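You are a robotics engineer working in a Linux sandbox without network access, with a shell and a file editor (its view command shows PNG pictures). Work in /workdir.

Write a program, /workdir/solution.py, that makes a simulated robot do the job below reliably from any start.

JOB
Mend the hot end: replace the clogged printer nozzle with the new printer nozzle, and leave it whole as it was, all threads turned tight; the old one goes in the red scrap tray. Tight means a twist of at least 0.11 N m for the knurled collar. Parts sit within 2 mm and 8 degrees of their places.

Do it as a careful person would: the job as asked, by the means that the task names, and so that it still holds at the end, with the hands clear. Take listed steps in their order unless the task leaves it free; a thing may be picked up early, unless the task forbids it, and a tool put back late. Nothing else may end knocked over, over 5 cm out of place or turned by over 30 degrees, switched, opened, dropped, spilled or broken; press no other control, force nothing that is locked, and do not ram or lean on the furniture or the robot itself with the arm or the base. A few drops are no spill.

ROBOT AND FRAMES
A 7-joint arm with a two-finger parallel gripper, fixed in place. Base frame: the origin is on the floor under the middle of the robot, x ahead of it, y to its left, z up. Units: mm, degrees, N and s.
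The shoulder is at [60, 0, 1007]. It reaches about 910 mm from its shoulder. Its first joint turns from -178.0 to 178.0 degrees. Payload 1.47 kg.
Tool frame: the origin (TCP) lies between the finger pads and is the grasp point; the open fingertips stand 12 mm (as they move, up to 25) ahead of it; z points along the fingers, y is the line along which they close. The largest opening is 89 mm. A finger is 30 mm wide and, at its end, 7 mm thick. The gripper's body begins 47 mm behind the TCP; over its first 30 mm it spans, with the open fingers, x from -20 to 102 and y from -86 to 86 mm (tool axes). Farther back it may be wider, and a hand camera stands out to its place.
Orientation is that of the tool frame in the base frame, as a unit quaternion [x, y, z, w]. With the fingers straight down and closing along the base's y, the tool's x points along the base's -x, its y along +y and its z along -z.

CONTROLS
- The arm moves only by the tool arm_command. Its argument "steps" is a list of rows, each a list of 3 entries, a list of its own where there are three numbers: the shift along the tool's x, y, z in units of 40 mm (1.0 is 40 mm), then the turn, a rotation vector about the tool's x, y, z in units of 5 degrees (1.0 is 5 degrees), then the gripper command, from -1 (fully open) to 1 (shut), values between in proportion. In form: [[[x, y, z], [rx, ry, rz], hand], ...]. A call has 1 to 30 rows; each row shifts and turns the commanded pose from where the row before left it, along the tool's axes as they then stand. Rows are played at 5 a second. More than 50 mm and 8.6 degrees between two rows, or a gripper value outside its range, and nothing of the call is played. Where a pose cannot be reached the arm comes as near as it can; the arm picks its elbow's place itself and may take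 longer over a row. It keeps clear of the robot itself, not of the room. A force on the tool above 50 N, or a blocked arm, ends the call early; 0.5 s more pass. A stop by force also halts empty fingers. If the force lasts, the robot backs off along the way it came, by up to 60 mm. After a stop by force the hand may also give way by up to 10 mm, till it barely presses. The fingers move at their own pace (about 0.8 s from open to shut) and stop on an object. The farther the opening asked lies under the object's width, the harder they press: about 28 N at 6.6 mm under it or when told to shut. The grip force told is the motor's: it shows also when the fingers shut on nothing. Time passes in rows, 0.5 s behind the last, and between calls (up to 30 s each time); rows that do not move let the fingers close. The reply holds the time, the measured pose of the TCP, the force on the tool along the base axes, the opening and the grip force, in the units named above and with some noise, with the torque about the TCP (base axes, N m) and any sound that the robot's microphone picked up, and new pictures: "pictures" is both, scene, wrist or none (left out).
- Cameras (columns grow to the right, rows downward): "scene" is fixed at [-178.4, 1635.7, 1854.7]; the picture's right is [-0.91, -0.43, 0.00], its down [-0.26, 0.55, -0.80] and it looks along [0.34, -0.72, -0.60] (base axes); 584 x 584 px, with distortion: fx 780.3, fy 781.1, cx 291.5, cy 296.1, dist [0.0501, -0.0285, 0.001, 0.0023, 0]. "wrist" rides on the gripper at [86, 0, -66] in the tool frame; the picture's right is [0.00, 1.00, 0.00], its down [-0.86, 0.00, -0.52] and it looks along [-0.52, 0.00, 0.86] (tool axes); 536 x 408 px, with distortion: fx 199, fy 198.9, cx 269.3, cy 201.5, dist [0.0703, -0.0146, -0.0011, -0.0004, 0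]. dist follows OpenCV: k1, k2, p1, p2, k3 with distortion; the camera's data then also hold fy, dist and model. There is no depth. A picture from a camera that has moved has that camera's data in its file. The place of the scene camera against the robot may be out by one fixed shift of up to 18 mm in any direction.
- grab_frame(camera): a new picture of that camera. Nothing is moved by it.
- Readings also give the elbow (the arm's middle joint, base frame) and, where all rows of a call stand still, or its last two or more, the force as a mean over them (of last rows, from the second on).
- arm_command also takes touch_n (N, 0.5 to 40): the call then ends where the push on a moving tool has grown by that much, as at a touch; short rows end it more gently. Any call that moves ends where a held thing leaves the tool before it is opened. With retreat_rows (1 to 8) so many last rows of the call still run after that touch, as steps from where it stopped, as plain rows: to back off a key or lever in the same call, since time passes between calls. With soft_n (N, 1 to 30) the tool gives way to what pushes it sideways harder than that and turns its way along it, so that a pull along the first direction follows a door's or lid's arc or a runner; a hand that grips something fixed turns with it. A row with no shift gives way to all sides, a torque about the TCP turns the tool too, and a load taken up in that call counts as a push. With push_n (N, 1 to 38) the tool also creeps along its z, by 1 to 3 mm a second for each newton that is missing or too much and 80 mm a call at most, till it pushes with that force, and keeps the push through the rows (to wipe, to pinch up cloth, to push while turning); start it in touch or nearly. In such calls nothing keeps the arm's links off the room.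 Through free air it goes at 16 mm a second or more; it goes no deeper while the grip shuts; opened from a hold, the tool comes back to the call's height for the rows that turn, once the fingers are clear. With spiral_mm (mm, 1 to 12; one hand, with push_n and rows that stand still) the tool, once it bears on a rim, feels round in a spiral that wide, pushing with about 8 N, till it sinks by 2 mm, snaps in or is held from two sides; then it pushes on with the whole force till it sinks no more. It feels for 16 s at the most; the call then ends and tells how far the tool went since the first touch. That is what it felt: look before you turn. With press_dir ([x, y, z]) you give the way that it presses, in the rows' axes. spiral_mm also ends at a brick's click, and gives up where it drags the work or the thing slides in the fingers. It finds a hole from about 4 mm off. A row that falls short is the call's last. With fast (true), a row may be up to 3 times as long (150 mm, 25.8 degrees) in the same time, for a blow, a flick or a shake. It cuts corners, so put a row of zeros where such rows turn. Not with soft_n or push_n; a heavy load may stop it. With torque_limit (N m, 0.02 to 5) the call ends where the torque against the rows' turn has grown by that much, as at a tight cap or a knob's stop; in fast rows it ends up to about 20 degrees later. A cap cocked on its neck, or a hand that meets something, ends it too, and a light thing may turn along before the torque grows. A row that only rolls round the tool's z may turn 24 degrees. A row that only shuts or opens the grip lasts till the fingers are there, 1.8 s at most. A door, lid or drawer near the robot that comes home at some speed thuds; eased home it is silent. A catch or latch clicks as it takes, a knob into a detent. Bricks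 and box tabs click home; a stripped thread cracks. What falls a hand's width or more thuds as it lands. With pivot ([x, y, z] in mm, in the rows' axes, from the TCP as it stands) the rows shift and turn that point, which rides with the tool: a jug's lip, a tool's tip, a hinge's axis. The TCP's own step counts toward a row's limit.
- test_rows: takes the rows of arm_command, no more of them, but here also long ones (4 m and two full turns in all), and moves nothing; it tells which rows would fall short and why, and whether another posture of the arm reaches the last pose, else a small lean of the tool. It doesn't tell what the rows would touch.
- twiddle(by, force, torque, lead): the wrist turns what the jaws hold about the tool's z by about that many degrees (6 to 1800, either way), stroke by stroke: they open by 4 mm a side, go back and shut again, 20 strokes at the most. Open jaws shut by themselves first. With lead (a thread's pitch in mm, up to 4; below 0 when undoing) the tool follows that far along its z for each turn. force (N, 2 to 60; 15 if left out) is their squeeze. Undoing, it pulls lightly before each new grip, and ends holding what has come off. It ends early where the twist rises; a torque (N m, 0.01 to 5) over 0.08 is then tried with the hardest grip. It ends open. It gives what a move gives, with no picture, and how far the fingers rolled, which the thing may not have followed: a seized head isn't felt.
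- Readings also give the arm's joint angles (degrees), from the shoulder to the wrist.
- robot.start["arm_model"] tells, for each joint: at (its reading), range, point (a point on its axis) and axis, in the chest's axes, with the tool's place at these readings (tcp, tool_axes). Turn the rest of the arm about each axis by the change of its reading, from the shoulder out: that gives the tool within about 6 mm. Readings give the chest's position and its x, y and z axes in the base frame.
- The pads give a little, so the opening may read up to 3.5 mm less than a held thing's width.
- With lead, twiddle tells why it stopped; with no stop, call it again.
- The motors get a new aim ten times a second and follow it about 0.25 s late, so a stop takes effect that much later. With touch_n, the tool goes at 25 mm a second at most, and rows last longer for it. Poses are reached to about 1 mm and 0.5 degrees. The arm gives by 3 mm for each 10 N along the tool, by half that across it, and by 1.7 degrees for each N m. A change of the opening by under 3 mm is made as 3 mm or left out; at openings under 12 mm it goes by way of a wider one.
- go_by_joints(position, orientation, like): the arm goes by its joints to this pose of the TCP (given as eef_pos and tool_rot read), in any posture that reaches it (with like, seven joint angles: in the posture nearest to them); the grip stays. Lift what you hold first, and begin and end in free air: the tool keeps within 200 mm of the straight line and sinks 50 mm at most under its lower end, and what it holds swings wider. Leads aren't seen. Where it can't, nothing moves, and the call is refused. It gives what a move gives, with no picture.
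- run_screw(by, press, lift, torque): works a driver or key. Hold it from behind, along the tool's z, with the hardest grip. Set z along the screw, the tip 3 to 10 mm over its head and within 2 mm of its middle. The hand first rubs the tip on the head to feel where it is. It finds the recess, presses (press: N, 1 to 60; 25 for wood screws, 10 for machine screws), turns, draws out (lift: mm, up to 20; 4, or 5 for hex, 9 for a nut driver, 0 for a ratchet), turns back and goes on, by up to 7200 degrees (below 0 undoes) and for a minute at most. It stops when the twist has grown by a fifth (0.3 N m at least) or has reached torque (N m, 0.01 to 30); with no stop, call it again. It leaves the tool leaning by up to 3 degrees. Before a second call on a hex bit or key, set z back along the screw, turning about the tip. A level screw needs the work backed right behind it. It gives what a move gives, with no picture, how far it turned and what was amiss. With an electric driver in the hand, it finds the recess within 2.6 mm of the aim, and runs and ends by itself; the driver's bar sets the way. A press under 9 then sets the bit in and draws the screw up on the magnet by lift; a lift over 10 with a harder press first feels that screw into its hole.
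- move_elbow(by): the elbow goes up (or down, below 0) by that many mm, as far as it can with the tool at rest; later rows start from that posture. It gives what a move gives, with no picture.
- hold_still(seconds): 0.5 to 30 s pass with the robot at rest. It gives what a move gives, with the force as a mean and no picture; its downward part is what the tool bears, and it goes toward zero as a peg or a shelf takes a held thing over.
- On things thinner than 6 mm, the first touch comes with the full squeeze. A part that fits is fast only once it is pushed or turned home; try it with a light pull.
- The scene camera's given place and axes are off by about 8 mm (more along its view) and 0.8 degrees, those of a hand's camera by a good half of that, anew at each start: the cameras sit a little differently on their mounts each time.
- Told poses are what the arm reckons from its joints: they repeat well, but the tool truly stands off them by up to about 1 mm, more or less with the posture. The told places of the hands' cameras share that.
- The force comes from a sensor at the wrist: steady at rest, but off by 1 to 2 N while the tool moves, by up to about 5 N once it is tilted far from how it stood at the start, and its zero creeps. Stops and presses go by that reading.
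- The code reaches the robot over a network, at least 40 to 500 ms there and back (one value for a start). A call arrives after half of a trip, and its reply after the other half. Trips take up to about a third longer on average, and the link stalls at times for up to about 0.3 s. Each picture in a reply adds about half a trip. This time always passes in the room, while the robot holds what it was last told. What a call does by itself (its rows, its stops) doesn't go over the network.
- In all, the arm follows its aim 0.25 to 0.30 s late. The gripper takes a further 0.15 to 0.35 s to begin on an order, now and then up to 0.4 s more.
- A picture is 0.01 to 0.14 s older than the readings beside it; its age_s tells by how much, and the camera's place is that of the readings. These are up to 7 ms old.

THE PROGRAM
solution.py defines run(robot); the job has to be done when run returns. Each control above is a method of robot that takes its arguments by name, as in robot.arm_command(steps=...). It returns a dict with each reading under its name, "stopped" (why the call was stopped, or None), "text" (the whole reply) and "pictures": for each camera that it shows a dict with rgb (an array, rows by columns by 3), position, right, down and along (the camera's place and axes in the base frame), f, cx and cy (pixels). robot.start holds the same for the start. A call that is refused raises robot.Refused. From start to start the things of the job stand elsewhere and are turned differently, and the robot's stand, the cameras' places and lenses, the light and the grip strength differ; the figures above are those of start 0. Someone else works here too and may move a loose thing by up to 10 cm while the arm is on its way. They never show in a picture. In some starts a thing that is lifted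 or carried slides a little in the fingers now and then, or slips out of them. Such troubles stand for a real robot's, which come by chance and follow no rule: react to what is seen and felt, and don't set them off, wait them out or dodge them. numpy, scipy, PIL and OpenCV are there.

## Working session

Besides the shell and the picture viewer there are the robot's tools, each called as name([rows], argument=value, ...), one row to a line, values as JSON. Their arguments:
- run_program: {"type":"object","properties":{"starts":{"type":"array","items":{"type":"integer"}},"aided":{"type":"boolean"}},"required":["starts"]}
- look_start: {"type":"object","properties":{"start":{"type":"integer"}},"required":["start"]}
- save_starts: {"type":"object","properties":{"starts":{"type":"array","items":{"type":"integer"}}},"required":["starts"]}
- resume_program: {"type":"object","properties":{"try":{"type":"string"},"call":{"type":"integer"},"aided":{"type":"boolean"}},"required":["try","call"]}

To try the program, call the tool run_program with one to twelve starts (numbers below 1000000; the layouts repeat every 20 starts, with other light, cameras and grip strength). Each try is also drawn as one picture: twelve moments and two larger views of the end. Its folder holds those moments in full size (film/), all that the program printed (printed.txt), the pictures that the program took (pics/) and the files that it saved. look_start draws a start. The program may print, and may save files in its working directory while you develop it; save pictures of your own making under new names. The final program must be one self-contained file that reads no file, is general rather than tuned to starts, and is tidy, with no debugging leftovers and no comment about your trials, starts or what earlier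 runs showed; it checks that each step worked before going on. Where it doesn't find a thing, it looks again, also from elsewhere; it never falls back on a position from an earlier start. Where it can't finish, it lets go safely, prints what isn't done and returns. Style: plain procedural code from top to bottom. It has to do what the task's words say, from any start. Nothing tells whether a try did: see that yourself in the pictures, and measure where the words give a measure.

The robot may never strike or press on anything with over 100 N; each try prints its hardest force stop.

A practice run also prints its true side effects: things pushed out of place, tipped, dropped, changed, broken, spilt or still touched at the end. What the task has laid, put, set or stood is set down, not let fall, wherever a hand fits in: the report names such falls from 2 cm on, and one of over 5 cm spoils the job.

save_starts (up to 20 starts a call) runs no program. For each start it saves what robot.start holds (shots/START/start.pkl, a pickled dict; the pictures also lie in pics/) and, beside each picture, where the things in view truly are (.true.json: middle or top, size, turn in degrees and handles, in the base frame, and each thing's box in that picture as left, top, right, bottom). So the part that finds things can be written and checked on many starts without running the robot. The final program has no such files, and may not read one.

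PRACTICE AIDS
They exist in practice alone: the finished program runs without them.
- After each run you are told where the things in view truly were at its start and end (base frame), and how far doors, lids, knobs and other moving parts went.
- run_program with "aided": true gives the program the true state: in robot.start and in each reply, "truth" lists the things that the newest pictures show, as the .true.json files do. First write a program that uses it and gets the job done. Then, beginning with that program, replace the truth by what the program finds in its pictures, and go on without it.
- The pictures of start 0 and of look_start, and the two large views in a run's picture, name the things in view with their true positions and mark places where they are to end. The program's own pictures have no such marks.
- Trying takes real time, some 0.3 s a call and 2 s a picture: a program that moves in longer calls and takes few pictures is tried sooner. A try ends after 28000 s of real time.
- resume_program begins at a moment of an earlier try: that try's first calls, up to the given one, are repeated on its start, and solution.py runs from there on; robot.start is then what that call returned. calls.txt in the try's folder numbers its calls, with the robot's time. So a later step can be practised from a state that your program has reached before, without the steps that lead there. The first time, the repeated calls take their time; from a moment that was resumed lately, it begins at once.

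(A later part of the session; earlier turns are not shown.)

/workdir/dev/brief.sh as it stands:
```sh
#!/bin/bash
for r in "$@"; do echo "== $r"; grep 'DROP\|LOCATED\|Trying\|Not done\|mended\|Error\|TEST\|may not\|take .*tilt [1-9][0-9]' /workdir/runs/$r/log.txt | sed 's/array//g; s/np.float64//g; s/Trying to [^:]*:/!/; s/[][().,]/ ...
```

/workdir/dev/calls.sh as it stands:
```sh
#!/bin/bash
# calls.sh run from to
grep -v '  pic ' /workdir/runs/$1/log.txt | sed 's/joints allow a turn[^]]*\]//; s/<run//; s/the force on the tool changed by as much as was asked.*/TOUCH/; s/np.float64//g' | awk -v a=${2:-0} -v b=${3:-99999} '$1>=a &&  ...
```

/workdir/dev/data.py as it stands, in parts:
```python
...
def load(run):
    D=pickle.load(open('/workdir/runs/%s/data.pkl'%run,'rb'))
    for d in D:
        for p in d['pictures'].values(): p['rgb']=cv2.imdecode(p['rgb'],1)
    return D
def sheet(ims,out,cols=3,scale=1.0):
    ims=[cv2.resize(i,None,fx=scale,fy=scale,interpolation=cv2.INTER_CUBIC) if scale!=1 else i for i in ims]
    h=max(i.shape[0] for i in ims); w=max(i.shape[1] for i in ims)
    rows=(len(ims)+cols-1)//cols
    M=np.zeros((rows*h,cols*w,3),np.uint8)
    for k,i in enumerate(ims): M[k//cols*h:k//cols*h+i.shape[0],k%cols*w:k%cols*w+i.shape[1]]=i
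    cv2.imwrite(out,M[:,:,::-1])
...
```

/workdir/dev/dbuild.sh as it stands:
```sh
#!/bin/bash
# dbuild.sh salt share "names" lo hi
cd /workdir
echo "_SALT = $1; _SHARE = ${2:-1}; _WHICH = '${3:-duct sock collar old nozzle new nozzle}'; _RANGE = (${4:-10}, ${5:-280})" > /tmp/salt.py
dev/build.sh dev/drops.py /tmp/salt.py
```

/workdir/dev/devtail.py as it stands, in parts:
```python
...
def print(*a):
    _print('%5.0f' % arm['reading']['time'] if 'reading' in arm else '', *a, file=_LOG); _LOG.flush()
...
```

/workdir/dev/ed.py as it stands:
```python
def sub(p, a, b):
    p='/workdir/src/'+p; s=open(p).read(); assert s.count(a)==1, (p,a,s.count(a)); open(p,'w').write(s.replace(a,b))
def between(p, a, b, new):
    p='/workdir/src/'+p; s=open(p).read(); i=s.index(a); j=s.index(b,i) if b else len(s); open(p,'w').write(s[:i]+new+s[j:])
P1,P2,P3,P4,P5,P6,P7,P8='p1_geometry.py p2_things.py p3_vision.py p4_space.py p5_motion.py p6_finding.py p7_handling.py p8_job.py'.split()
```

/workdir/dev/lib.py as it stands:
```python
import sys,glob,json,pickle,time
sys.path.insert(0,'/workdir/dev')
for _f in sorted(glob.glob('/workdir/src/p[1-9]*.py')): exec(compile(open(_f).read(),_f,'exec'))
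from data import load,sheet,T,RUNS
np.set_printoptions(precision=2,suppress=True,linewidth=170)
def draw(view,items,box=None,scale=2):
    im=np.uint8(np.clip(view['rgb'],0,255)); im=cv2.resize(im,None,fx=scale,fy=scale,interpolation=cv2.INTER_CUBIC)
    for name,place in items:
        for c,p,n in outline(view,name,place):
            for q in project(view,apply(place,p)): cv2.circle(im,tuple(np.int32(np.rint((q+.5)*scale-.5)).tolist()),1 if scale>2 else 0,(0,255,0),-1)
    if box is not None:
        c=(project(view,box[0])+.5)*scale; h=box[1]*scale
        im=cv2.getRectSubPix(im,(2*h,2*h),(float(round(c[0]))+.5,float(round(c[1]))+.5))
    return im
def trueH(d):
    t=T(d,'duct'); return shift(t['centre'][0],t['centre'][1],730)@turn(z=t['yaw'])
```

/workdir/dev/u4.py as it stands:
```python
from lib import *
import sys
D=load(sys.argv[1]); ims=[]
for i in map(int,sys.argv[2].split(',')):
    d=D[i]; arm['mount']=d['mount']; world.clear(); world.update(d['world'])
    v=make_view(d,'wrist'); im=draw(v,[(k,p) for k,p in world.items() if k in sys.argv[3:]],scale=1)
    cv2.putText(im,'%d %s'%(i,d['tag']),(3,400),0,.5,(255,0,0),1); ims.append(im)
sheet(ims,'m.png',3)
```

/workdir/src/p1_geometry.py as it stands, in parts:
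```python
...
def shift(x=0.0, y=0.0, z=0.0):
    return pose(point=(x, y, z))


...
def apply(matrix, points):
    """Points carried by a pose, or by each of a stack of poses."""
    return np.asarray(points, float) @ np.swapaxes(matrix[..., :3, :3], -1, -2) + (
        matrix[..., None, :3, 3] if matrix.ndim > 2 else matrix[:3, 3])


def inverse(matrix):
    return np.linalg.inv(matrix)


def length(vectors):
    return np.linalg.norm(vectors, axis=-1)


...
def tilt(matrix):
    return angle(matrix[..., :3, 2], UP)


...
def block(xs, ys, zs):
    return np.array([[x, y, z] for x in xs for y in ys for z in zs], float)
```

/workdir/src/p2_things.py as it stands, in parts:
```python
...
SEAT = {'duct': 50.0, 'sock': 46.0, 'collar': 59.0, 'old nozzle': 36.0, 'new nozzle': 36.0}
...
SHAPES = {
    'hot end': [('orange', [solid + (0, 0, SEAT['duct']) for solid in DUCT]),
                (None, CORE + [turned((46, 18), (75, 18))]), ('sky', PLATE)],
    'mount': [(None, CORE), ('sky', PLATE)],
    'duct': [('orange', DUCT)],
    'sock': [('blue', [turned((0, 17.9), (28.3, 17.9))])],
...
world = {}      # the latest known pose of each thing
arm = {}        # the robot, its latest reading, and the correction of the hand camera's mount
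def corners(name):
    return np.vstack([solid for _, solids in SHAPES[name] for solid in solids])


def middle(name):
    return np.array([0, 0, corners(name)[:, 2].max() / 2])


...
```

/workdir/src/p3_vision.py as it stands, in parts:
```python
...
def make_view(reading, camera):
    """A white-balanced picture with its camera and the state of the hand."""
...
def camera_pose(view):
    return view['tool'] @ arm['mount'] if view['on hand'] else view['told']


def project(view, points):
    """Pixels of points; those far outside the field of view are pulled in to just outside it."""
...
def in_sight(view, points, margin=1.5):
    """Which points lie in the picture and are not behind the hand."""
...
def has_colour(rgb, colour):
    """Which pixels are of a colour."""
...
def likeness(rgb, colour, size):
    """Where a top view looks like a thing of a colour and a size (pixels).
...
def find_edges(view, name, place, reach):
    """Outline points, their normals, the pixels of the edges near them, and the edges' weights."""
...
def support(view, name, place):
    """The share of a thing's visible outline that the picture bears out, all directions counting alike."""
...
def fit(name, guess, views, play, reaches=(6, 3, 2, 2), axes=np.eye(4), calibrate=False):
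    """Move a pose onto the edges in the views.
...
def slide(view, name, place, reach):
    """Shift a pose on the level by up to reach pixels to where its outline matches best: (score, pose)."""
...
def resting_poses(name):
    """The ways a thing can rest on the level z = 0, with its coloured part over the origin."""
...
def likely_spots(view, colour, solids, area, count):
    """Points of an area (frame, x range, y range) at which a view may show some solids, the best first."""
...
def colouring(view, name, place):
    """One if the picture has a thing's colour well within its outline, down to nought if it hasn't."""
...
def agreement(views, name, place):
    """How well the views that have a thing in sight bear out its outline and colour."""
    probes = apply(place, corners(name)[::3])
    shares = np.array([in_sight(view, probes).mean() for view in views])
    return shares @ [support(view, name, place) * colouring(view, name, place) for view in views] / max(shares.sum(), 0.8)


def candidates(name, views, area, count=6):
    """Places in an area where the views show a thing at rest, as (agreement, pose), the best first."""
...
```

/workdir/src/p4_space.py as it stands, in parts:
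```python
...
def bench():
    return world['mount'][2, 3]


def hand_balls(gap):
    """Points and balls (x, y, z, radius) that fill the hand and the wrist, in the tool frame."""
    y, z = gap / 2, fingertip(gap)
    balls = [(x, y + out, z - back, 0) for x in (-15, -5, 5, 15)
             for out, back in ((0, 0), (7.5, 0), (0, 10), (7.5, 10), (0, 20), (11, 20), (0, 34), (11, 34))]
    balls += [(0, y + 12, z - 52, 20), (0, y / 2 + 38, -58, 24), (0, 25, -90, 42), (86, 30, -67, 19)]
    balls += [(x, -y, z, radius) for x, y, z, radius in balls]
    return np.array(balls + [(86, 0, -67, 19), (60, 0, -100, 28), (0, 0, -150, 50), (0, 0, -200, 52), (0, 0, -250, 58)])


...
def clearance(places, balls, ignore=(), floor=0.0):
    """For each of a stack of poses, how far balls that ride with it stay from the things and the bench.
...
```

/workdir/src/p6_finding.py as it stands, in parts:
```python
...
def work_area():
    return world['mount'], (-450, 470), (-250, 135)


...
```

run_program(starts=[40,41,42,43,44,45], aided=true)

```text
start 40: the program ran to its end; ended at 902 s after 346 calls; force stops 0; side effects: none; picture: runs/035_start40/film.png
truly, at the start (base frame, mm): new printer nozzle middle [347.0, 767.0, 756.0], turned -55.0 degrees; blue silicone sock middle [460.0, 400.0, 791.0], turned -90.0 degrees; orange cooling duct middle [460.0, 400.0, 798.0], turned -90.0 degrees; clogged printer nozzle middle [460.0, 400.0, 793.0], turned -90.0 degrees; red scrap tray top [407.0, 117.0, 734.0], turned -99.0 degrees; red scrap tray middle [407.0, 117.0, 741.0], turned -99.0 degrees; control unit leaflet middle [681.0, 215.0, 863.0], turned 90.0 degrees
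truly, at the end (base frame, mm): new printer nozzle middle [460.0, 400.0, 793.0], turned -27.0 degrees; blue silicone sock middle [460.0, 400.0, 791.0], turned -89.0 degrees; orange cooling duct middle [460.0, 400.0, 798.0], turned -90.0 degrees; clogged printer nozzle middle [408.0, 114.0, 760.0], turned -98.0 degrees; red scrap tray top [407.0, 116.0, 734.0], turned -100.0 degrees; red scrap tray middle [407.0, 116.0, 741.0], turned -100.0 degrees; control unit leaflet middle [681.0, 215.0, 863.0], turned 90.0 degrees; skate bearing middle [470.0, -152.0, 750.0], turned -146.0 degrees; yellow axle pin middle [361.0, -174.0, 745.0], turned -90.0 degrees; skate bearing middle [470.0, -198.0, 750.0], turned -146.0 degrees; yellow axle pin middle [361.0, -220.0, 745.0], turned -90.0 degrees; pin board middle [360.0, -220.0, 736.0], turned -90.0 degrees; bearing stand middle [470.0, -220.0, 741.0], turned -90.0 degrees; skate bearing middle [470.0, -244.0, 750.0], turned -147.0 degrees; yellow axle pin middle [361.0, -266.0, 745.0], turned -90.0 degrees; turntable leaflet middle [679.0, -215.0, 863.0], turned -90.0 degrees

start 41: the program ran to its end; ended at 998 s after 440 calls; force stops 0; side effects: none; picture: runs/035_start41/film.png
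truly, at the start (base frame, mm): new printer nozzle middle [123.0, 607.0, 756.0], turned -60.0 degrees; blue silicone sock middle [290.0, 573.0, 791.0], turned -45.0 degrees; orange cooling duct middle [290.0, 573.0, 798.0], turned -45.0 degrees; clogged printer nozzle middle [290.0, 573.0, 793.0], turned -45.0 degrees; red scrap tray top [415.0, 300.0, 734.0], turned -41.0 degrees; red scrap tray middle [415.0, 300.0, 741.0], turned -41.0 degrees
truly, at the end (base frame, mm): new printer nozzle middle [290.0, 573.0, 793.0], turned -90.0 degrees; blue silicone sock middle [290.0, 572.0, 791.0], turned -48.0 degrees; orange cooling duct middle [290.0, 573.0, 798.0], turned -45.0 degrees; clogged printer nozzle middle [414.0, 298.0, 760.0], turned -41.0 degrees; red scrap tray top [417.0, 299.0, 734.0], turned -41.0 degrees; red scrap tray middle [417.0, 299.0, 741.0], turned -41.0 degrees; skate bearing middle [687.0, 189.0, 750.0], turned -101.0 degrees; yellow axle pin middle [625.0, 96.0, 745.0], turned -45.0 degrees; control unit leaflet middle [577.0, 598.0, 863.0], turned 135.0 degrees; skate bearing middle [720.0, 157.0, 750.0], turned -101.0 degrees; yellow axle pin middle [658.0, 64.0, 745.0], turned -45.0 degrees; pin board middle [658.0, 63.0, 736.0], turned -45.0 degrees; bearing stand middle [735.0, 141.0, 741.0], turned -45.0 degrees; skate bearing middle [752.0, 124.0, 750.0], turned -102.0 degrees; yellow axle pin middle [690.0, 31.0, 745.0], turned -45.0 degrees

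start 42: the program ran to its end; ended at 726 s after 309 calls; force stops 0; side effects: none; picture: runs/035_start42/film.png
truly, at the start (base frame, mm): new printer nozzle middle [36.0, 774.0, 756.0], turned -121.0 degrees; blue silicone sock middle [43.0, 679.0, 791.0], turned -45.0 degrees; orange cooling duct middle [43.0, 679.0, 798.0], turned -45.0 degrees; clogged printer nozzle middle [43.0, 679.0, 793.0], turned -45.0 degrees; red scrap tray top [214.0, 480.0, 734.0], turned -43.0 degrees; skate bearing middle [440.0, 295.0, 750.0], turned -101.0 degrees; red scrap tray middle [214.0, 480.0, 741.0], turned -43.0 degrees; yellow axle pin middle [378.0, 203.0, 745.0], turned -45.0 degrees; skate bearing middle [472.0, 263.0, 750.0], turned -101.0 degrees; yellow axle pin middle [411.0, 170.0, 745.0], turned -45.0 degrees; pin board middle [410.0, 170.0, 736.0], turned -45.0 degrees; bearing stand middle [488.0, 247.0, 741.0], turned -45.0 degrees; skate bearing middle [505.0, 230.0, 750.0], turned -102.0 degrees; yellow axle pin middle [443.0, 137.0, 745.0], turned -45.0 degrees; skate bearing middle [536.0, 199.0, 751.0], turned -45.0 degrees; turntable leaflet middle [632.0, 398.0, 863.0], turned -45.0 degrees
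truly, at the end (base frame, mm): new printer nozzle middle [43.0, 679.0, 793.0], turned -104.0 degrees; blue silicone sock middle [42.0, 679.0, 791.0], turned -176.0 degrees; orange cooling duct middle [43.0, 679.0, 798.0], turned -45.0 degrees; clogged printer nozzle middle [214.0, 478.0, 760.0], turned -43.0 degrees; red scrap tray top [214.0, 481.0, 734.0], turned -43.0 degrees; red scrap tray middle [214.0, 481.0, 741.0], turned -43.0 degrees; control unit leaflet middle [330.0, 704.0, 863.0], turned 135.0 degrees; skate bearing middle [440.0, 295.0, 750.0], turned -101.0 degrees; yellow axle pin middle [378.0, 203.0, 745.0], turned -45.0 degrees; skate bearing middle [472.0, 263.0, 750.0], turned -101.0 degrees; bearing stand middle [488.0, 247.0, 741.0], turned -45.0 degrees; yellow axle pin middle [411.0, 170.0, 745.0], turned -45.0 degrees; pin board middle [410.0, 170.0, 736.0], turned -45.0 degrees; skate bearing middle [505.0, 230.0, 750.0], turned -102.0 degrees; turntable leaflet middle [632.0, 398.0, 863.0], turned -45.0 degrees

start 43: the program ran to its end; ended at 958 s after 370 calls; force stops 0; side effects: he clogged was dropped, not set down; picture: runs/035_start43/film.png
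truly, at the start (base frame, mm): new printer nozzle middle [506.0, 177.0, 756.0], turned 8.0 degrees; blue silicone sock middle [460.0, 300.0, 791.0], turned -90.0 degrees; orange cooling duct middle [460.0, 300.0, 798.0], turned -90.0 degrees; clogged printer nozzle middle [460.0, 300.0, 793.0], turned -90.0 degrees; red scrap tray top [351.0, 134.0, 734.0], turned -126.0 degrees; nozzle stand middle [470.0, 560.0, 748.0], turned -90.0 degrees; red scrap tray middle [351.0, 134.0, 741.0], turned -126.0 degrees; hot end leaflet middle [700.0, 528.0, 850.0], turned -92.0 degrees
truly, at the end (base frame, mm): new printer nozzle middle [460.0, 300.0, 793.0], turned 9.0 degrees; blue silicone sock middle [459.0, 300.0, 791.0], turned -78.0 degrees; orange cooling duct middle [460.0, 300.0, 798.0], turned -90.0 degrees; clogged printer nozzle middle [328.0, 149.0, 743.0], turned 148.0 degrees; red scrap tray top [350.0, 134.0, 734.0], turned -126.0 degrees; red scrap tray middle [350.0, 134.0, 741.0], turned -126.0 degrees; control unit leaflet middle [681.0, 115.0, 863.0], turned 90.0 degrees; skate bearing middle [470.0, -252.0, 750.0], turned -146.0 degrees; yellow axle pin middle [361.0, -274.0, 745.0], turned -90.0 degrees

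start 44: the program ran to its end; ended at 605 s after 220 calls; force stops 0; side effects: none; picture: runs/035_start44/film.png
truly, at the start (base frame, mm): new printer nozzle middle [488.0, 504.0, 756.0], turned 48.0 degrees; blue silicone sock middle [560.0, 350.0, 791.0], turned -90.0 degrees; orange cooling duct middle [560.0, 350.0, 798.0], turned -90.0 degrees; clogged printer nozzle middle [560.0, 350.0, 793.0], turned -90.0 degrees; red scrap tray top [571.0, 141.0, 734.0], turned -112.0 degrees
truly, at the end (base frame, mm): new printer nozzle middle [560.0, 350.0, 793.0], turned 46.0 degrees; blue silicone sock middle [560.0, 350.0, 791.0], turned -85.0 degrees; orange cooling duct middle [560.0, 350.0, 798.0], turned -90.0 degrees; clogged printer nozzle middle [570.0, 138.0, 760.0], turned -98.0 degrees; red scrap tray top [571.0, 141.0, 734.0], turned -112.0 degrees; red scrap tray middle [571.0, 141.0, 741.0], turned -112.0 degrees; control unit leaflet middle [781.0, 165.0, 863.0], turned 90.0 degrees; skate bearing middle [570.0, -202.0, 750.0], turned -146.0 degrees; stepper driver middle [959.0, 166.0, 749.0], turned 90.0 degrees; stepper driver middle [959.0, 122.0, 749.0], turned 90.0 degrees; yellow axle pin middle [461.0, -224.0, 745.0], turned -90.0 degrees; stepper driver middle [959.0, 78.0, 749.0], turned 90.0 degrees; skate bearing middle [570.0, -248.0, 750.0], turned -146.0 degrees; stepper driver middle [959.0, 34.0, 749.0], turned 90.0 degrees; grey parts caddy middle [985.0, 100.0, 737.0], turned 90.0 degrees

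start 45: the program ran to its end; ended at 722 s after 310 calls; force stops 0; side effects: none; picture: runs/035_start45/film.png
truly, at the start (base frame, mm): new printer nozzle middle [576.0, 496.0, 756.0], turned 75.0 degrees; blue silicone sock middle [573.0, 361.0, 791.0], turned -45.0 degrees; orange cooling duct middle [573.0, 361.0, 798.0], turned -45.0 degrees; clogged printer nozzle middle [573.0, 361.0, 793.0], turned -45.0 degrees; red scrap tray top [689.0, 210.0, 734.0], turned -76.0 degrees
truly, at the end (base frame, mm): new printer nozzle middle [573.0, 360.0, 793.0], turned 133.0 degrees; blue silicone sock middle [573.0, 360.0, 791.0], turned -108.0 degrees; orange cooling duct middle [573.0, 361.0, 798.0], turned -45.0 degrees; clogged printer nozzle middle [687.0, 210.0, 743.0], turned 66.0 degrees; red scrap tray top [689.0, 210.0, 734.0], turned -76.0 degrees; red scrap tray middle [689.0, 210.0, 741.0], turned -76.0 degrees; control unit leaflet middle [860.0, 386.0, 863.0], turned 135.0 degrees
```

```bash
cd /workdir; dev/brief.sh 035_start4{0,1,2,3,4,5}
```

```text
== 035_start40
 69 L new nozzle -367 -113 26 0 true -367 -113 25 0
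 95 DROP duct 43 -16 105
 122 L duct 15 -179 18 180 true 15 -179 17 180
 122 take duct 494 tilt 180 lean 300 0 52 85 89
 182 L duct 147 -48 15 59 true 147 -49 15 59
 182 take duct 362 tilt 59 lean 90 0 67 257 89
 362 ! the collar slipped out of the fingers
 390 L collar -87 -16 6 180 true -87 -16 6 180
 398 take collar 529 tilt 180 lean 700 -0 -164 -122 50
 474 L collar -123 -78 14 90 true -123 -78 13 90
 474 take collar 194 tilt 90 lean 100 -0 -214 103 50
 530 L collar 79 -152 6 0 true 79 -152 5 0
 899 The hot end is mended
== 035_start41
 61 L new nozzle -141 -95 26 0 true -142 -95 26 0
 232 DROP collar 75 -113 105
 256 L collar 75 -77 6 180 true 75 -77 7 180
 267 take collar 597 tilt 180 lean 100 0 61 -166 50
 290 ! something is in the way of the collar
 329 L collar -90 -150 6 180 true -90 -150 21 179
 340 take collar 506 tilt 180 lean 700 -0 -164 -122 50
 397 L collar -93 -152 14 90 true -93 -151 14 90
 397 take collar 201 tilt 90 lean 400 -0 -18 19 50
 453 L collar -100 -148 6 0 true -100 -148 6 0
 530 DROP new nozzle -121 -82 80
 554 L new nozzle -102 -105 9 98 true -102 -106 9 98
 567 take new nozzle 144 tilt 98 lean 20 -0 -191 101 27
 736 L new nozzle -180 -119 8 98 true -180 -119 8 97
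 736 take new nozzle 872 tilt 98 lean 630 -0 -205 531 34
 756 TEST 18 19 20 21 22 row 17: the arm would meet the robot's body; short by 00 mm and 120 degrees; another 
 996 The hot end is mended
== 035_start42
 64 L new nozzle -72 62 26 0 true -72 62 25 0
 110 DROP sock 0 0 84
 117 L sock -0 -0 60 0 true -0 -0 60 0
 472 DROP sock -1 -119 33
 496 L sock -5 -89 19 95 true -5 -89 17 90
 503 take sock 362 tilt 95 lean 290 -0 -209 216 58
 559 L sock 111 -150 14 0 true 111 -150 13 0
 612 DROP duct 87 -33 100
 637 L duct 133 -39 17 0 true 133 -39 17 0
 724 The hot end is mended
== 035_start43
 71 L new nozzle 123 47 26 0 true 123 47 25 0
 101 DROP duct -0 0 74
 108 L duct 0 -0 68 0 true -0 0 68 0
 155 DROP sock -0 -0 90
 162 L sock -0 -0 60 0 true -0 0 60 0
 339 DROP old nozzle 167 -110 84
 491 L old nozzle 152 -131 13 98 true 152 -131 12 98
 508 ! the old nozzle can not be taken as it lies
 673 L old nozzle 151 -130 12 78 true 152 -131 12 98
 955 The hot end is mended
== 035_start44
 69 L new nozzle -154 -72 26 0 true -154 -72 26 0
 96 DROP duct -0 -24 90
 105 L duct -0 -0 68 0 true 0 -0 69 0
 602 The hot end is mended
== 035_start45
 67 TEST 25 26 27 28 row 24: joint 7 at its end 1 is at the shoulder; short by 260 mm and 30 degrees; another 
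 75 L new nozzle -94 98 26 0 true -94 98 26 0
 261 DROP old nozzle 95 -11 85
 306 L old nozzle 88 -2 9 98 true 87 -2 9 98
 326 take old nozzle 177 tilt 98 lean 20 0 233 455 34
 533 DROP sock -0 -24 100
 555 L sock 4 -69 18 90 true 4 -69 18 90
 567 take sock 351 tilt 90 lean 250 -0 -209 216 58
 616 L sock 7 -120 14 0 true 7 -120 14 0
 720 The hot end is mended
```

```bash
cd /workdir; dev/calls.sh 035_start41 280 312 200 | grep -v 'snap<snap' | head -14; grep 'inspect \|set down' runs/035_start41/log.txt | grep -v '  call\|  pic' | awk '$1>560 && $1<740' | cut -c1-150;  grep 'inspect ' runs/035_start43/log.txt | grep -v '  call\|  pic' | awk '$1>339 && $1<500' | cut -c1-150
```

```text
  280   call 104 drive<drive<travel<hover 21  [ 120.7 -150.2   40.2] F [1.26, 0.61, 0.36] gap 27.6 28.1 
  285   call 105 keep_elbow_up<travel<hover<put_down 0 {'by': 250} [ 120.6 -149.8   40.6] F [0.7, 0.9, 0.9] gap 27.6 28.0 out of reach, approached as far as the arm can: row 1
  287 in hand collar 0.63 0.6 [ 0.2 -0.1 -0.3] [-0.   0.7  0.9]
  287   call 107 drive<drive<move<set_down 3 {'touch_n': 6} [ 121.1 -149.7   34. ] F [0.58, 0.28, 2.03] gap 27.6 28.2 
  288   call 108 drive<drive<lower<set_down 11 {'touch_n': 2.5} [ 120.9 -150.    33.6] F [0.9, 0.6, 0.8] gap 27.6 28.1 stopped in row 2: TOUCH
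  289   call 109 drive<drive<lower<set_down 11 {'touch_n': 2.5} [ 121.  -149.5   33.6] F [0.6, 0.9, 0.8] gap 27.6 28.4 stopped in row 2: TOUCH
  290 Trying to unscrew the collar: something is in the way of the collar.
  290   call 111 drive<drive<travel<hover 21  [ -96.  -150.7   43.8] F [-0.62, 0.11, -0.91] gap 27.6 28.2 
  297 in hand collar 0.53 5.5 [-1.2 -0.1  3.1] [-0.   8.2  0.5]
  297   call 113 drive<drive<move<set_down 3 {'touch_n': 6} [ -96.1 -150.3   36.5] F [-0.96, 0.34, -0.58] gap 27.6 27.4 
  298   call 114 drive<drive<lower<set_down 10 {'touch_n': 2.5} [ -96.1 -150.5   28.8] F [-0.9, 0.3, -0.1] gap 27.6 27.7 stopped in row 6: TOUCH
  300 set down collar -0.2
  300   call 115 set_gap<let_go<set_down<put_down 1  [ -96.  -150.4   28.8] F [-0.89, 0.24, -0.23] gap 49.7 0.0 
  302   call 116 drive<drive<move<let_go 5  [ -96.3 -150.5   52.6] F [-0.78, 0.11, -0.62] gap 49.7 0.0 
  591 set down new nozzle -0.2
  625 inspect new nozzle [ 158. -223.   16.] [(0.15, 52, 8), (0.13, 58, 1), (0.12, 118, 9), (0.11, 134, 10)]
  647 inspect new nozzle [ 341. -224.   16.] [(0.31, 61, 8), (0.28, 58, 1), (0.24, 58, 2), (0.24, 57, 9)]
  666 inspect new nozzle [ 0.  0. 80.] [(0.0, 0, 0), (-0.05, 2, 1), (-0.1, 85, 11), (-0.1, 45, 10)]
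  686 inspect new nozzle [-178. -117.   14.] [(0.62, 98, 1), (0.6, 95, 14), (0.58, 99, 8), (0.54, 102, 16)]
  367 inspect old nozzle [ 159. -138.   19.] [(0.59, 98, 7), (0.54, 97, 20), (0.52, 97, 16), (0.45, 99, 26)]
  388 inspect old nozzle [-0.  0. 80.] [(0.0, 0, 0), (-0.05, 5, 1), (-0.1, 121, 11), (-0.1, 107, 10)]
  451 inspect old nozzle [-118.  -40.   16.] [(0.09, 0, 3), (0.09, 58, 8), (0.08, 58, 1), (0.06, 58, 9)]
  478 inspect old nozzle [-150.  -46.   14.] [(0.12, 135, 1), (0.12, 62, 10), (0.09, 134, 8), (0.09, 60, 9)]
```

```bash
cd /workdir; grep '  pic ' runs/035_start41/log.txt | awk '($1>=285 && $1<=298) || ($1>560 && $1<700)' | awk '{printf "%s:%s:%s ", $1,$3,$4}'; echo; dev/calls.sh 035_start41 588 612 150 | grep -v 'snap<snap'
```

```text
287:22:see_in_hand<hover 297:23:see_in_hand<hover 563:57:look_at<take_stock 567:58:look_at<take_stock 576:59:reach_round<take 579:60:reach_round<take 587:61:see_in_hand<hover 601:62:seen_on_axis<locate 606:63:look_at<lookouts 615:64:look_at<inspect 625:65:look_at<inspect 637:66:look_at<inspect 647:67:look_at<inspect 660:68:look_at<inspect 666:69:look_at<inspect 673:70:look_at<lookouts 678:71:look_at<inspect 686:72:look_at<inspect 696:73:look_at<lookouts 
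  589   call 272 drive<drive<lower<set_down 11 {'touch_n': 2.5} [-193.1 -119.3   29.6] F [-0.7, 0.3, 0.5] gap 5.6 27.0 stopped in row 7: TOUCH
  591 set down new nozzle -0.2
  591   call 273 set_gap<let_go<set_down<put_down 1  [-193.1 -119.3   29.6] F [-0.58, 0.29, 0.12] gap 26.9 0.0 
  592   call 274 drive<drive<move<let_go 5  [-193.1 -119.6   56.7] F [-0.44, 0.29, -0.32] gap 26.9 0.0 
  594   call 275 set_gap<locate<locate<fetch 1  [-193.1 -119.6   56.4] F [-0.48, 0.31, -0.46] gap 88.9 0.0 
  596   call 277 drive<drive<travel<seen_on_axis 17  [ -0.2  -0.9 134.9] F [-0.4, 0.16, -0.03] gap 88.9 0.1 
  601 on axis new nozzle [0.14 0.12 0.07 0.1  0.1  0.18 0.18 0.1  0.09 0.11 0.11 0.1 ] [-0.2 -0.1 28.2]
  601   call 280 drive<drive<travel<look_at 16  [-213.6 -120.5  182.5] F [-0.6, 0.19, -0.25] gap 88.9 0.1 
  606   call 283 drive<drive<travel<look_at 23  [ 174.4 -210.8  114.6] F [-0.33, 0.16, -0.15] gap 88.9 0.1 
```

```bash
cd /workdir/dev; python3 u4.py 035_start41 22,61,63,71,72,70 "new nozzle" collar tray stand
```

```text
(no output)
```

View /workdir/dev/m.png

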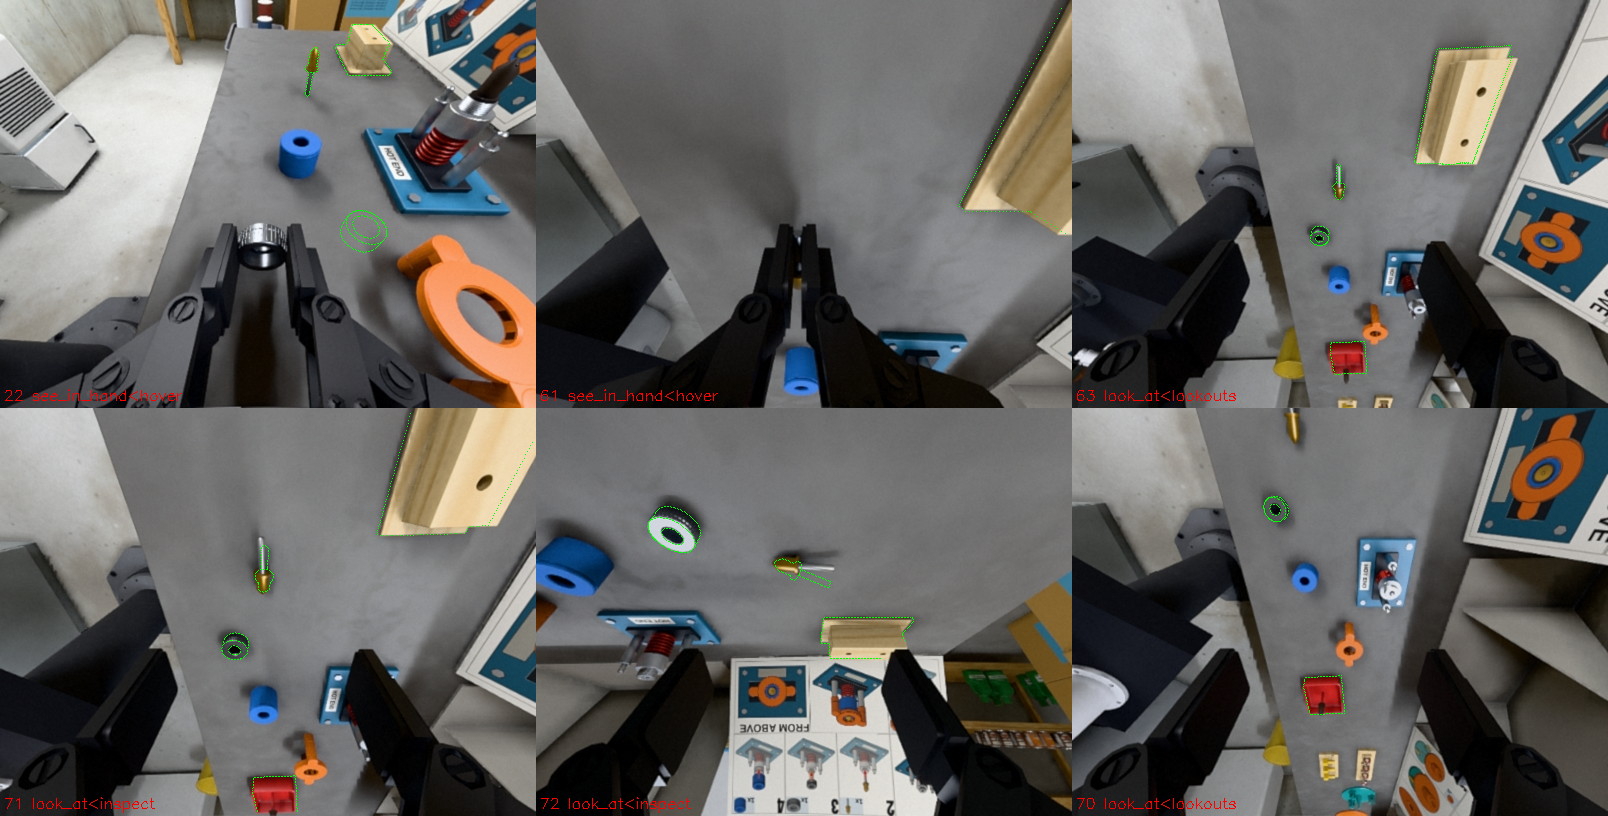

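```bash
cd /workdir/dev; python3 - <<'P'
from lib import *
D=load('035_start41'); name='new nozzle'
arm['shoulder']=np.array([60,0,1007.])
for i in (63,71,72):
    d=D[i]; arm['mount']=d['mount']; world.clear(); world.update(d['world']); v=make_view(d,'wrist')
    p=fit(name,D[63]['world'][name],[v],(3,3,.2,0,0,6),(3,2,2))
    colour, solids = SHAPES[name][0]
    inner = apply(p, np.vstack([0.65 * solid + 0.35 * solid.mean(0) for solid in solids]))
    rgb = cv2.remap(v['rgb'], np.float32(project(v, inner))[None], None, cv2.INTER_LINEAR)
    h,s,val=cv2.split(cv2.cvtColor(rgb,cv2.COLOR_RGB2HSV))
    print(i,'support',round(support(v,name,p),2),'colouring',round(colouring(v,name,p),2),'hue',np.percentile(h,[10,30,50,70,90]),'sat',np.percentile(s,[10,50,90]))
    print([ (round(s,2),np.round(apply(inverse(world['mount']),q[:3,3])).tolist()) for s,q in candidates(name,[v],work_area())[:4]])
    print(np.round(apply(inverse(world['mount']),likely_spots(v,colour,solids,work_area(),6))).tolist())
P
```

```text
63 support 0.76 colouring 1 hue [39.91 42.01 42.44 42.79 43.24] sat [0.49 0.78 0.89]
[(np.float64(0.53), [180.0, -223.0, 2.0]), (np.float64(0.48), [178.0, -235.0, 2.0]), (np.float64(0.46), [181.0, -218.0, 2.0]), (np.float64(0.46), [178.0, -235.0, 2.0])]
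[[120.0, -215.0, 41.0], [-97.0, -217.0, 41.0], [-119.0, -217.0, 41.0], [-54.0, -213.0, 41.0], [-270.0, -27.0, 41.0], [293.0, -221.0, 41.0]]
71 support 0.66 colouring 1 hue [41.07 42.64 43.37 43.78 44.15] sat [0.41 0.87 0.96]
[(np.float64(0.66), [-206.0, -120.0, 12.0]), (np.float64(0.51), [-208.0, -119.0, 3.0]), (np.float64(0.42), [-203.0, -120.0, 26.0]), (np.float64(0.34), [-207.0, -119.0, 2.0])]
[[-260.0, -33.0, 41.0], [-181.0, -118.0, 41.0], [-233.0, -29.0, 41.0], [-237.0, 6.0, 41.0]]
72 support 0.72 colouring 1 hue [40.11 42.06 42.87 43.29 43.55] sat [0.36 0.89 0.98]
[(np.float64(0.48), [-191.0, -111.0, 2.0]), (np.float64(0.31), [-200.0, -118.0, 2.0]), (np.float64(0.3), [-203.0, -117.0, 3.0]), (np.float64(0.29), [-205.0, -128.0, 2.0])]
[[-378.0, 26.0, 41.0], [-360.0, -114.0, 41.0], [-242.0, -75.0, 41.0], [-170.0, -152.0, 41.0], [-373.0, -83.0, 41.0], [-216.0, -70.0, 41.0]]
```

```bash
cd /workdir/dev; python3 - <<'P'
from lib import *
D=load('035_start41'); name='new nozzle'; ims=[]
for i in (63,72):
    d=D[i]; arm['mount']=d['mount']; world.clear(); world.update(d['world']); v=make_view(d,'wrist')
    frame,xs,ys=work_area(); step=max(1.5,(xs[1]-xs[0])/500)
    x,y=np.meshgrid(np.arange(*xs,step),np.arange(*ys,step))
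    points=apply(frame,np.dstack([x,y,np.full(x.shape,41.)]))
    top=cv2.remap(v['rgb'],np.float32(project(v,points)),None,cv2.INTER_LINEAR,borderMode=cv2.BORDER_REPLICATE)
    sc=likeness(top,'brass',20/step)
    ims+= [np.uint8(np.clip(top,0,255)),np.uint8(np.dstack([has_colour(top,'brass')*255]*3)),np.uint8(np.dstack([np.clip(sc*500,0,255)]*3))]
sheet(ims,'m.png',3)
P
```

```text
(no output)
```

View /workdir/dev/m.png

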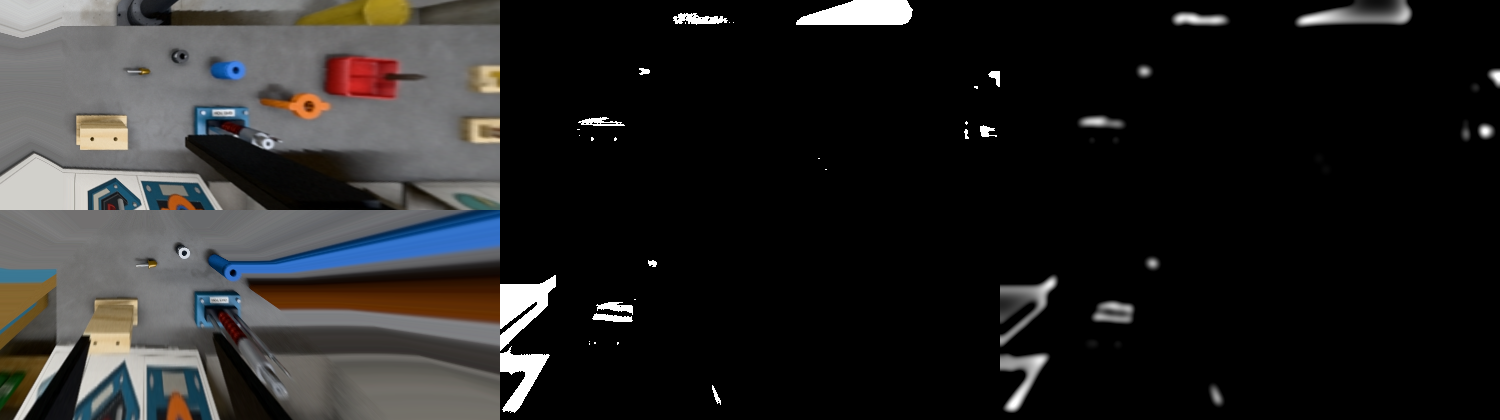

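```bash
cd /workdir/dev; cat v7.py; cat > e_.py <<'P'
from ed import *
between(P3,'def likely_spots','def colouring','''def likely_spots(view, colour, solids, area, count):
    """Points over an area (frame, x range, y range) at which a view may show some solids; lone blobs come first."""
    frame, xs, ys = area
    low, high = np.vstack(solids).min(0), np.vstack(solids).max(0)
    step = max(1.5, (xs[1] - xs[0]) / 500)
    size = int(max(high[1] - low[1], 20) / step)
    x, y = np.meshgrid(np.arange(*xs, step), np.arange(*ys, step))
    points = apply(frame, np.dstack([x, y, np.full(x.shape, (low[2] + high[2]) / 2)]))
    top = cv2.remap(view['rgb'], np.float32(project(view, points)), None, cv2.INTER_LINEAR,
                    borderMode=cv2.BORDER_REPLICATE)
    score = likeness(top, colour, size)
    peaks = (score >= cv2.dilate(score, np.ones((size, size)))) & (score > 0.04)
    ring = cv2.circle(np.zeros((2 * size + 1, 2 * size + 1), np.uint8), (size, size), size, 1)
    spots = points[peaks][np.argsort((0.8 * cv2.dilate(score, ring) - score)[peaks])]
    return spots[in_sight(view, spots, margin=4)][:count] if len(spots) else []


''')
between(P3,'def candidates','def odd_poses','''def candidates(name, views, area, count=10):
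    """Places in an area where the views show a thing at rest, as (agreement, pose), the best first."""
    found, level = [], area[0][2, 3]
    for view in views:
        eye = camera_pose(view)[:3, 3]
        for spot in [spot for layer in SHAPES[name][::2] for spot in likely_spots(view, *layer, area, count)]:
            reach = max(4.0, (16 if name in SEAT else 30) * view['focal'][0] / length(spot - eye))
            tries = []
            for rest in resting_poses(name):
                height = level + apply(rest, (0, 0, spot[2] - level))[2]
                x, y, _ = eye + (spot - eye) * (eye[2] - height) / (eye[2] - spot[2])
                tries.append(slide(view, name, shift(x, y, level) @ rest, reach))
            for _, place in sorted(tries, key=lambda entry: -entry[0])[:4]:
                place = fit(name, place, views, (10, 10, 0.5, 0, 0, 20), (4, 2, 2))
                found.append((agreement(views, name, place), place))
    return sorted(found, key=lambda entry: -entry[0])


''')
P
python3 e_.py; python3 - <<'P'
from lib import *
arm['shoulder']=np.array([60,0,1007.])
for run,name,idx in (('035_start41','new nozzle',(63,71,72,70,73)),):
  D=load(run)
  for i in idx:
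    d=D[i]; arm['mount']=d['mount']; world.clear(); world.update(d['world']); v=make_view(d,'wrist'); t0=time.time()
    print(i,[ (round(float(s),2),np.round(apply(inverse(world['mount'])@q,middle(name))).tolist(),round(tilt(q))) for s,q in candidates(name,[v],work_area())[:5]],round(time.time()-t0,1))
P
```

```text
from lib import *
key={'old nozzle':'clogged','new nozzle':'new printer'}
name=sys.argv[1]
for r in sys.argv[2:]:
    D=load(r); n=0; out=[]
    for i,d in enumerate(D):
        if 'lookouts' not in d['tag'] or 'mount' not in d['world']: continue
        arm['mount']=d['mount']; world.clear(); world.update(d['world']); world.pop(name,None); v=make_view(d,'wrist')
        t=T(d,key.get(name,name)); c=np.array(t['centre']) if t else None
        if t and (c[2]>775 or not in_sight(v,c[None],4)[0]): continue
        n+=1
        if n>9: break
        f=[(s*plausibility(name,p),p) for s,p in candidates(name,[v],work_area())]
        good=[s for s,p in f if t and length(apply(p,middle(name))-c)<22]; bad=[s for s,p in f if not(t and length(apply(p,middle(name))-c)<40)]
        out.append('%d:%s%d/%d'%(i,'t%d,%dmm,'%(t['tilt'],length(c-camera_pose(v)[:3,3])) if t else '-',100*max(good,default=0),100*max(bad,default=0)))
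    print(r,' '.join(out),flush=True)
63 [(0.78, [-180.0, -120.0, 9.0], 98), (0.61, [-182.0, -120.0, 8.0], 78), (0.53, [-180.0, -120.0, 14.0], 118), (0.53, [179.0, -229.0, 8.0], 78), (0.52, [-184.0, -120.0, 26.0], 0)] 4.3
71 [(0.66, [-180.0, -120.0, 9.0], 98), (0.52, [-182.0, -119.0, 8.0], 78), (0.45, [-178.0, -120.0, 14.0], 118), (0.34, [-251.0, -21.0, 9.0], 98), (0.33, [-185.0, -119.0, 16.0], 58)] 3.6
72 [(0.65, [-180.0, -119.0, 9.0], 98), (0.59, [-180.0, -120.0, 8.0], 78), (0.49, [-177.0, -128.0, 16.0], 58), (0.44, [-176.0, -125.0, 14.0], 118), (0.43, [-510.0, 127.0, 9.0], 98)] 4.6
70 [(0.98, [-125.0, 159.0, 19.0], 135), (0.97, [-125.0, 158.0, 19.0], 135), (0.92, [-125.0, 158.0, 19.0], 135), (0.92, [-123.0, 159.0, 19.0], 135), (0.91, [-123.0, 158.0, 19.0], 135)] 1.8
73 [(0.75, [-182.0, -121.0, 8.0], 78), (0.74, [-180.0, -121.0, 9.0], 98), (0.63, [-183.0, -118.0, 16.0], 58), (0.54, [-175.0, -117.0, 19.0], 135), (0.24, [-266.0, -22.0, 9.0], 98)] 1.5
```

```bash
cd /workdir/dev; python3 - <<'P'
from lib import *
ims=[]
for run,name,idx in (('035_start41','new nozzle',(71,72)),('035_start43','old nozzle',None)):
  D=load(run)
  if idx is None: idx=[i for i,d in enumerate(D) if d['tag']=='look_at<inspect' and 339<d['time']<370]
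  for i in idx:
    d=D[i]; arm['mount']=d['mount']; world.clear(); world.update(d['world']); v=make_view(d,'wrist')
    c=apply(world[name],middle(name)); area=(shift(c[0],c[1],bench()+(4 if 'old' in name else 0)),(-60,60),(-60,60))
    s,p=candidates(name,[v],area,2)[0]; print(i,s,support(v,name,p),tilt(p))
    im=draw(v,[],(apply(p,middle(name)),45),scale=4); pts,nn,e,w=find_edges(v,name,p,2.0); px=project(v,apply(p,pts)); miss=np.sum((px-e)*nn,-1); g=w*np.exp(-(miss/1.2)**4)
    c=project(v,apply(p,middle(name)))
    for q,k in zip(px,g): cv2.circle(im,tuple(np.int32((q-c)*4+180).tolist()),1,(255*(1-k),255*k,0),-1)
    ims.append(im)
sheet(ims,'m.png',4)
P
```

```text
71 0.647063559182845 0.647063559182845 98.0
72 0.6380640886332695 0.6380640886332695 98.0
23 0.47198490774274326 0.47198490774274326 98.0
24 0.6624468480683356 0.6624468480683356 98.0
```

View /workdir/dev/m.png

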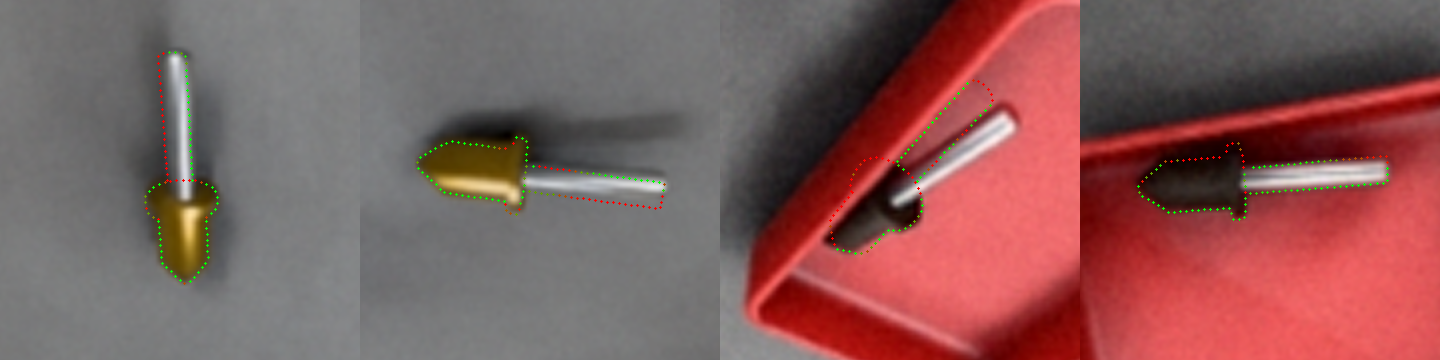

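```bash
cd /workdir/dev; python3 - <<'P'
from lib import *
S=pickle.load(open('/workdir/runs/035_start41/states.pkl','rb'))
w,a=pickle.loads(S[108]); world.update(w); arm.update(a)
t=arm['tool']; print(np.round(inverse(world['mount'])@t,2))
for n in world:
    if n in ('collar',): continue
    b=hand_balls(27.6); r=[clearance(t[None],x[None],set(world)-{n},floor=-np.inf)[0] for x in b]; print(n,np.round(min(r),1),b[np.argmin(r)],np.round(apply(inverse(world['mount']),world[n][:3,3])))
print('bench',np.min(apply(t,b[:,:3])[:,2]-b[:,3])-bench())
loc=apply(inverse(t)@world['tray'],block((-50,0,50),(-40,0,40),(22,))); print(np.round(loc))
loc=apply(inverse(t)@world['duct'],corners('duct')); print(np.round(loc[np.argsort(length(loc[:,:2]))[:3]]))
P
grep 'call 10[789] ' /workdir/runs/035_start41/log.txt | cut -c1-50; grep -n "tray" /workdir/runs/035_start41/log.txt | grep refit
```

```text
[[  -0.38   -0.01   -0.92  120.86]
 [  -0.02    1.      0.   -150.02]
 [   0.92    0.02   -0.38   33.62]
 [   0.      0.      0.      1.  ]]
mount 100.2 [-5.   21.3  24.79  0.  ] [0. 0. 0.]
duct 19.9 [  0.   44.9 -58.   24. ] [130. -49.  -0.]
sock 74.5 [15.   13.8  24.79  0.  ] [   0. -120.    0.]
old nozzle 150.1 [15.   21.3  24.79  0.  ] [ 0.  0. 36.]
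tray 13.1 [  0.  25. -90.  42.] [ 283. -105.   -0.]
stand 209.2 [  0.   44.9 -58.   24. ] [-260.    7.   -0.]
new nozzle 209.2 [  0.   44.9 -58.   24. ] [-141.  -95.   -0.]
bench 9.939028938025785
[[ -92.   87. -189.]
 [ -92.   47. -191.]
 [ -92.    7. -194.]
 [ -73.   84. -143.]
 [ -73.   44. -145.]
 [ -73.    4. -147.]
 [ -54.   81.  -97.]
 [ -54.   41.  -99.]
 [ -54.    1. -101.]]
[[ -4.  76.  -8.]
 [ -3.  77.  -4.]
 [ -6.  77. -12.]]
  287   call 107 drive<drive<move<set_down 3 {'tou
  288   call 108 drive<drive<lower<set_down 11 {'t
  289   call 109 drive<drive<lower<set_down 11 {'t
277:  498 refit tray 0.68 [3.8 1.1 0.3]
```

```bash
cd /workdir/dev; cat > e_.py <<'P'
from ed import *
sub(P4,'''    return np.array(balls + [(86, 0, -67, 19), (60, 0, -100, 28), (0, 0, -150, 50), (0, 0, -200, 52), (0, 0, -250, 58)])
''','''    return np.array(balls + [(86, 0, -67, 19), (60, 0, -100, 28), (-20, 0, -100, 37), (-28, 0, -148, 48),
                             (0, 0, -150, 50), (0, 0, -200, 52), (0, 0, -250, 58)])
''')
P
python3 e_.py; cd ..; for x in "new nozzle:98" "collar:180"; do timeout 250 python3 dev/v3.py "$x" 2 6 2>&1 | tail -9 | cut -c1-150; done; dev/dbuild.sh 12 0.4
```

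```text
start8 [ 17. -69.] 3.9/g15.6/14/11s->98(1) OK 8.5/g6.4/68/22 7s
start10 [162.  23.] 2.4/g25.4/1/22s->98(1) OK 8.0/g6.4/68/22 5s
start3 [ 70. -25.] 2.0/g8.5/1/22->98(1) OK 7.7/g6.4/68/22 4s
start6 [ 49. -73.] STUCK 1s
start0 [ 11. -89.] 1.8/g8.5/1/22->98(1) OK 7.8/g7.0/68/22 4s
start1 [ 30. -17.] 11.0/g5.7/35/6s->98(21) OK 8.1/g6.4/68/22 10s
start8 [ 17. -69.] 6.3/g7.9/9/22->102(67) 2.2/g10.4/19/22->44(25) OK 0.1/g7.9/0/22 3s
start10 [ 70. -25.] 8.9/g6.0/14/22->102(62) 1.8/g11.1/14/22->44(30) OK 0.1/g7.9/0/22 5s
start3 [-30. -84.] 5.7/g7.9/9/22->102(67) 1.8/g11.1/14/22->44(30) OK 0.5/g7.9/0/22 3s
start6 [ 49. -73.] 5.0/g8.1/65/22->102(12) 2.4/g12.3/15/22->44(40) OK 0.5/g7.9/0/22 4s
start0 [ 37. -96.] 6.0/g7.9/9/22->102(67) 2.2/g11.7/9/22->45(35) OK 0.1/g7.9/0/22 3s
start1 [-156. -123.] 4.7/g8.1/59/22->102(17) 1.8/g9.0/35/22->45(9) OK 0.1/g7.9/0/22 3s
```

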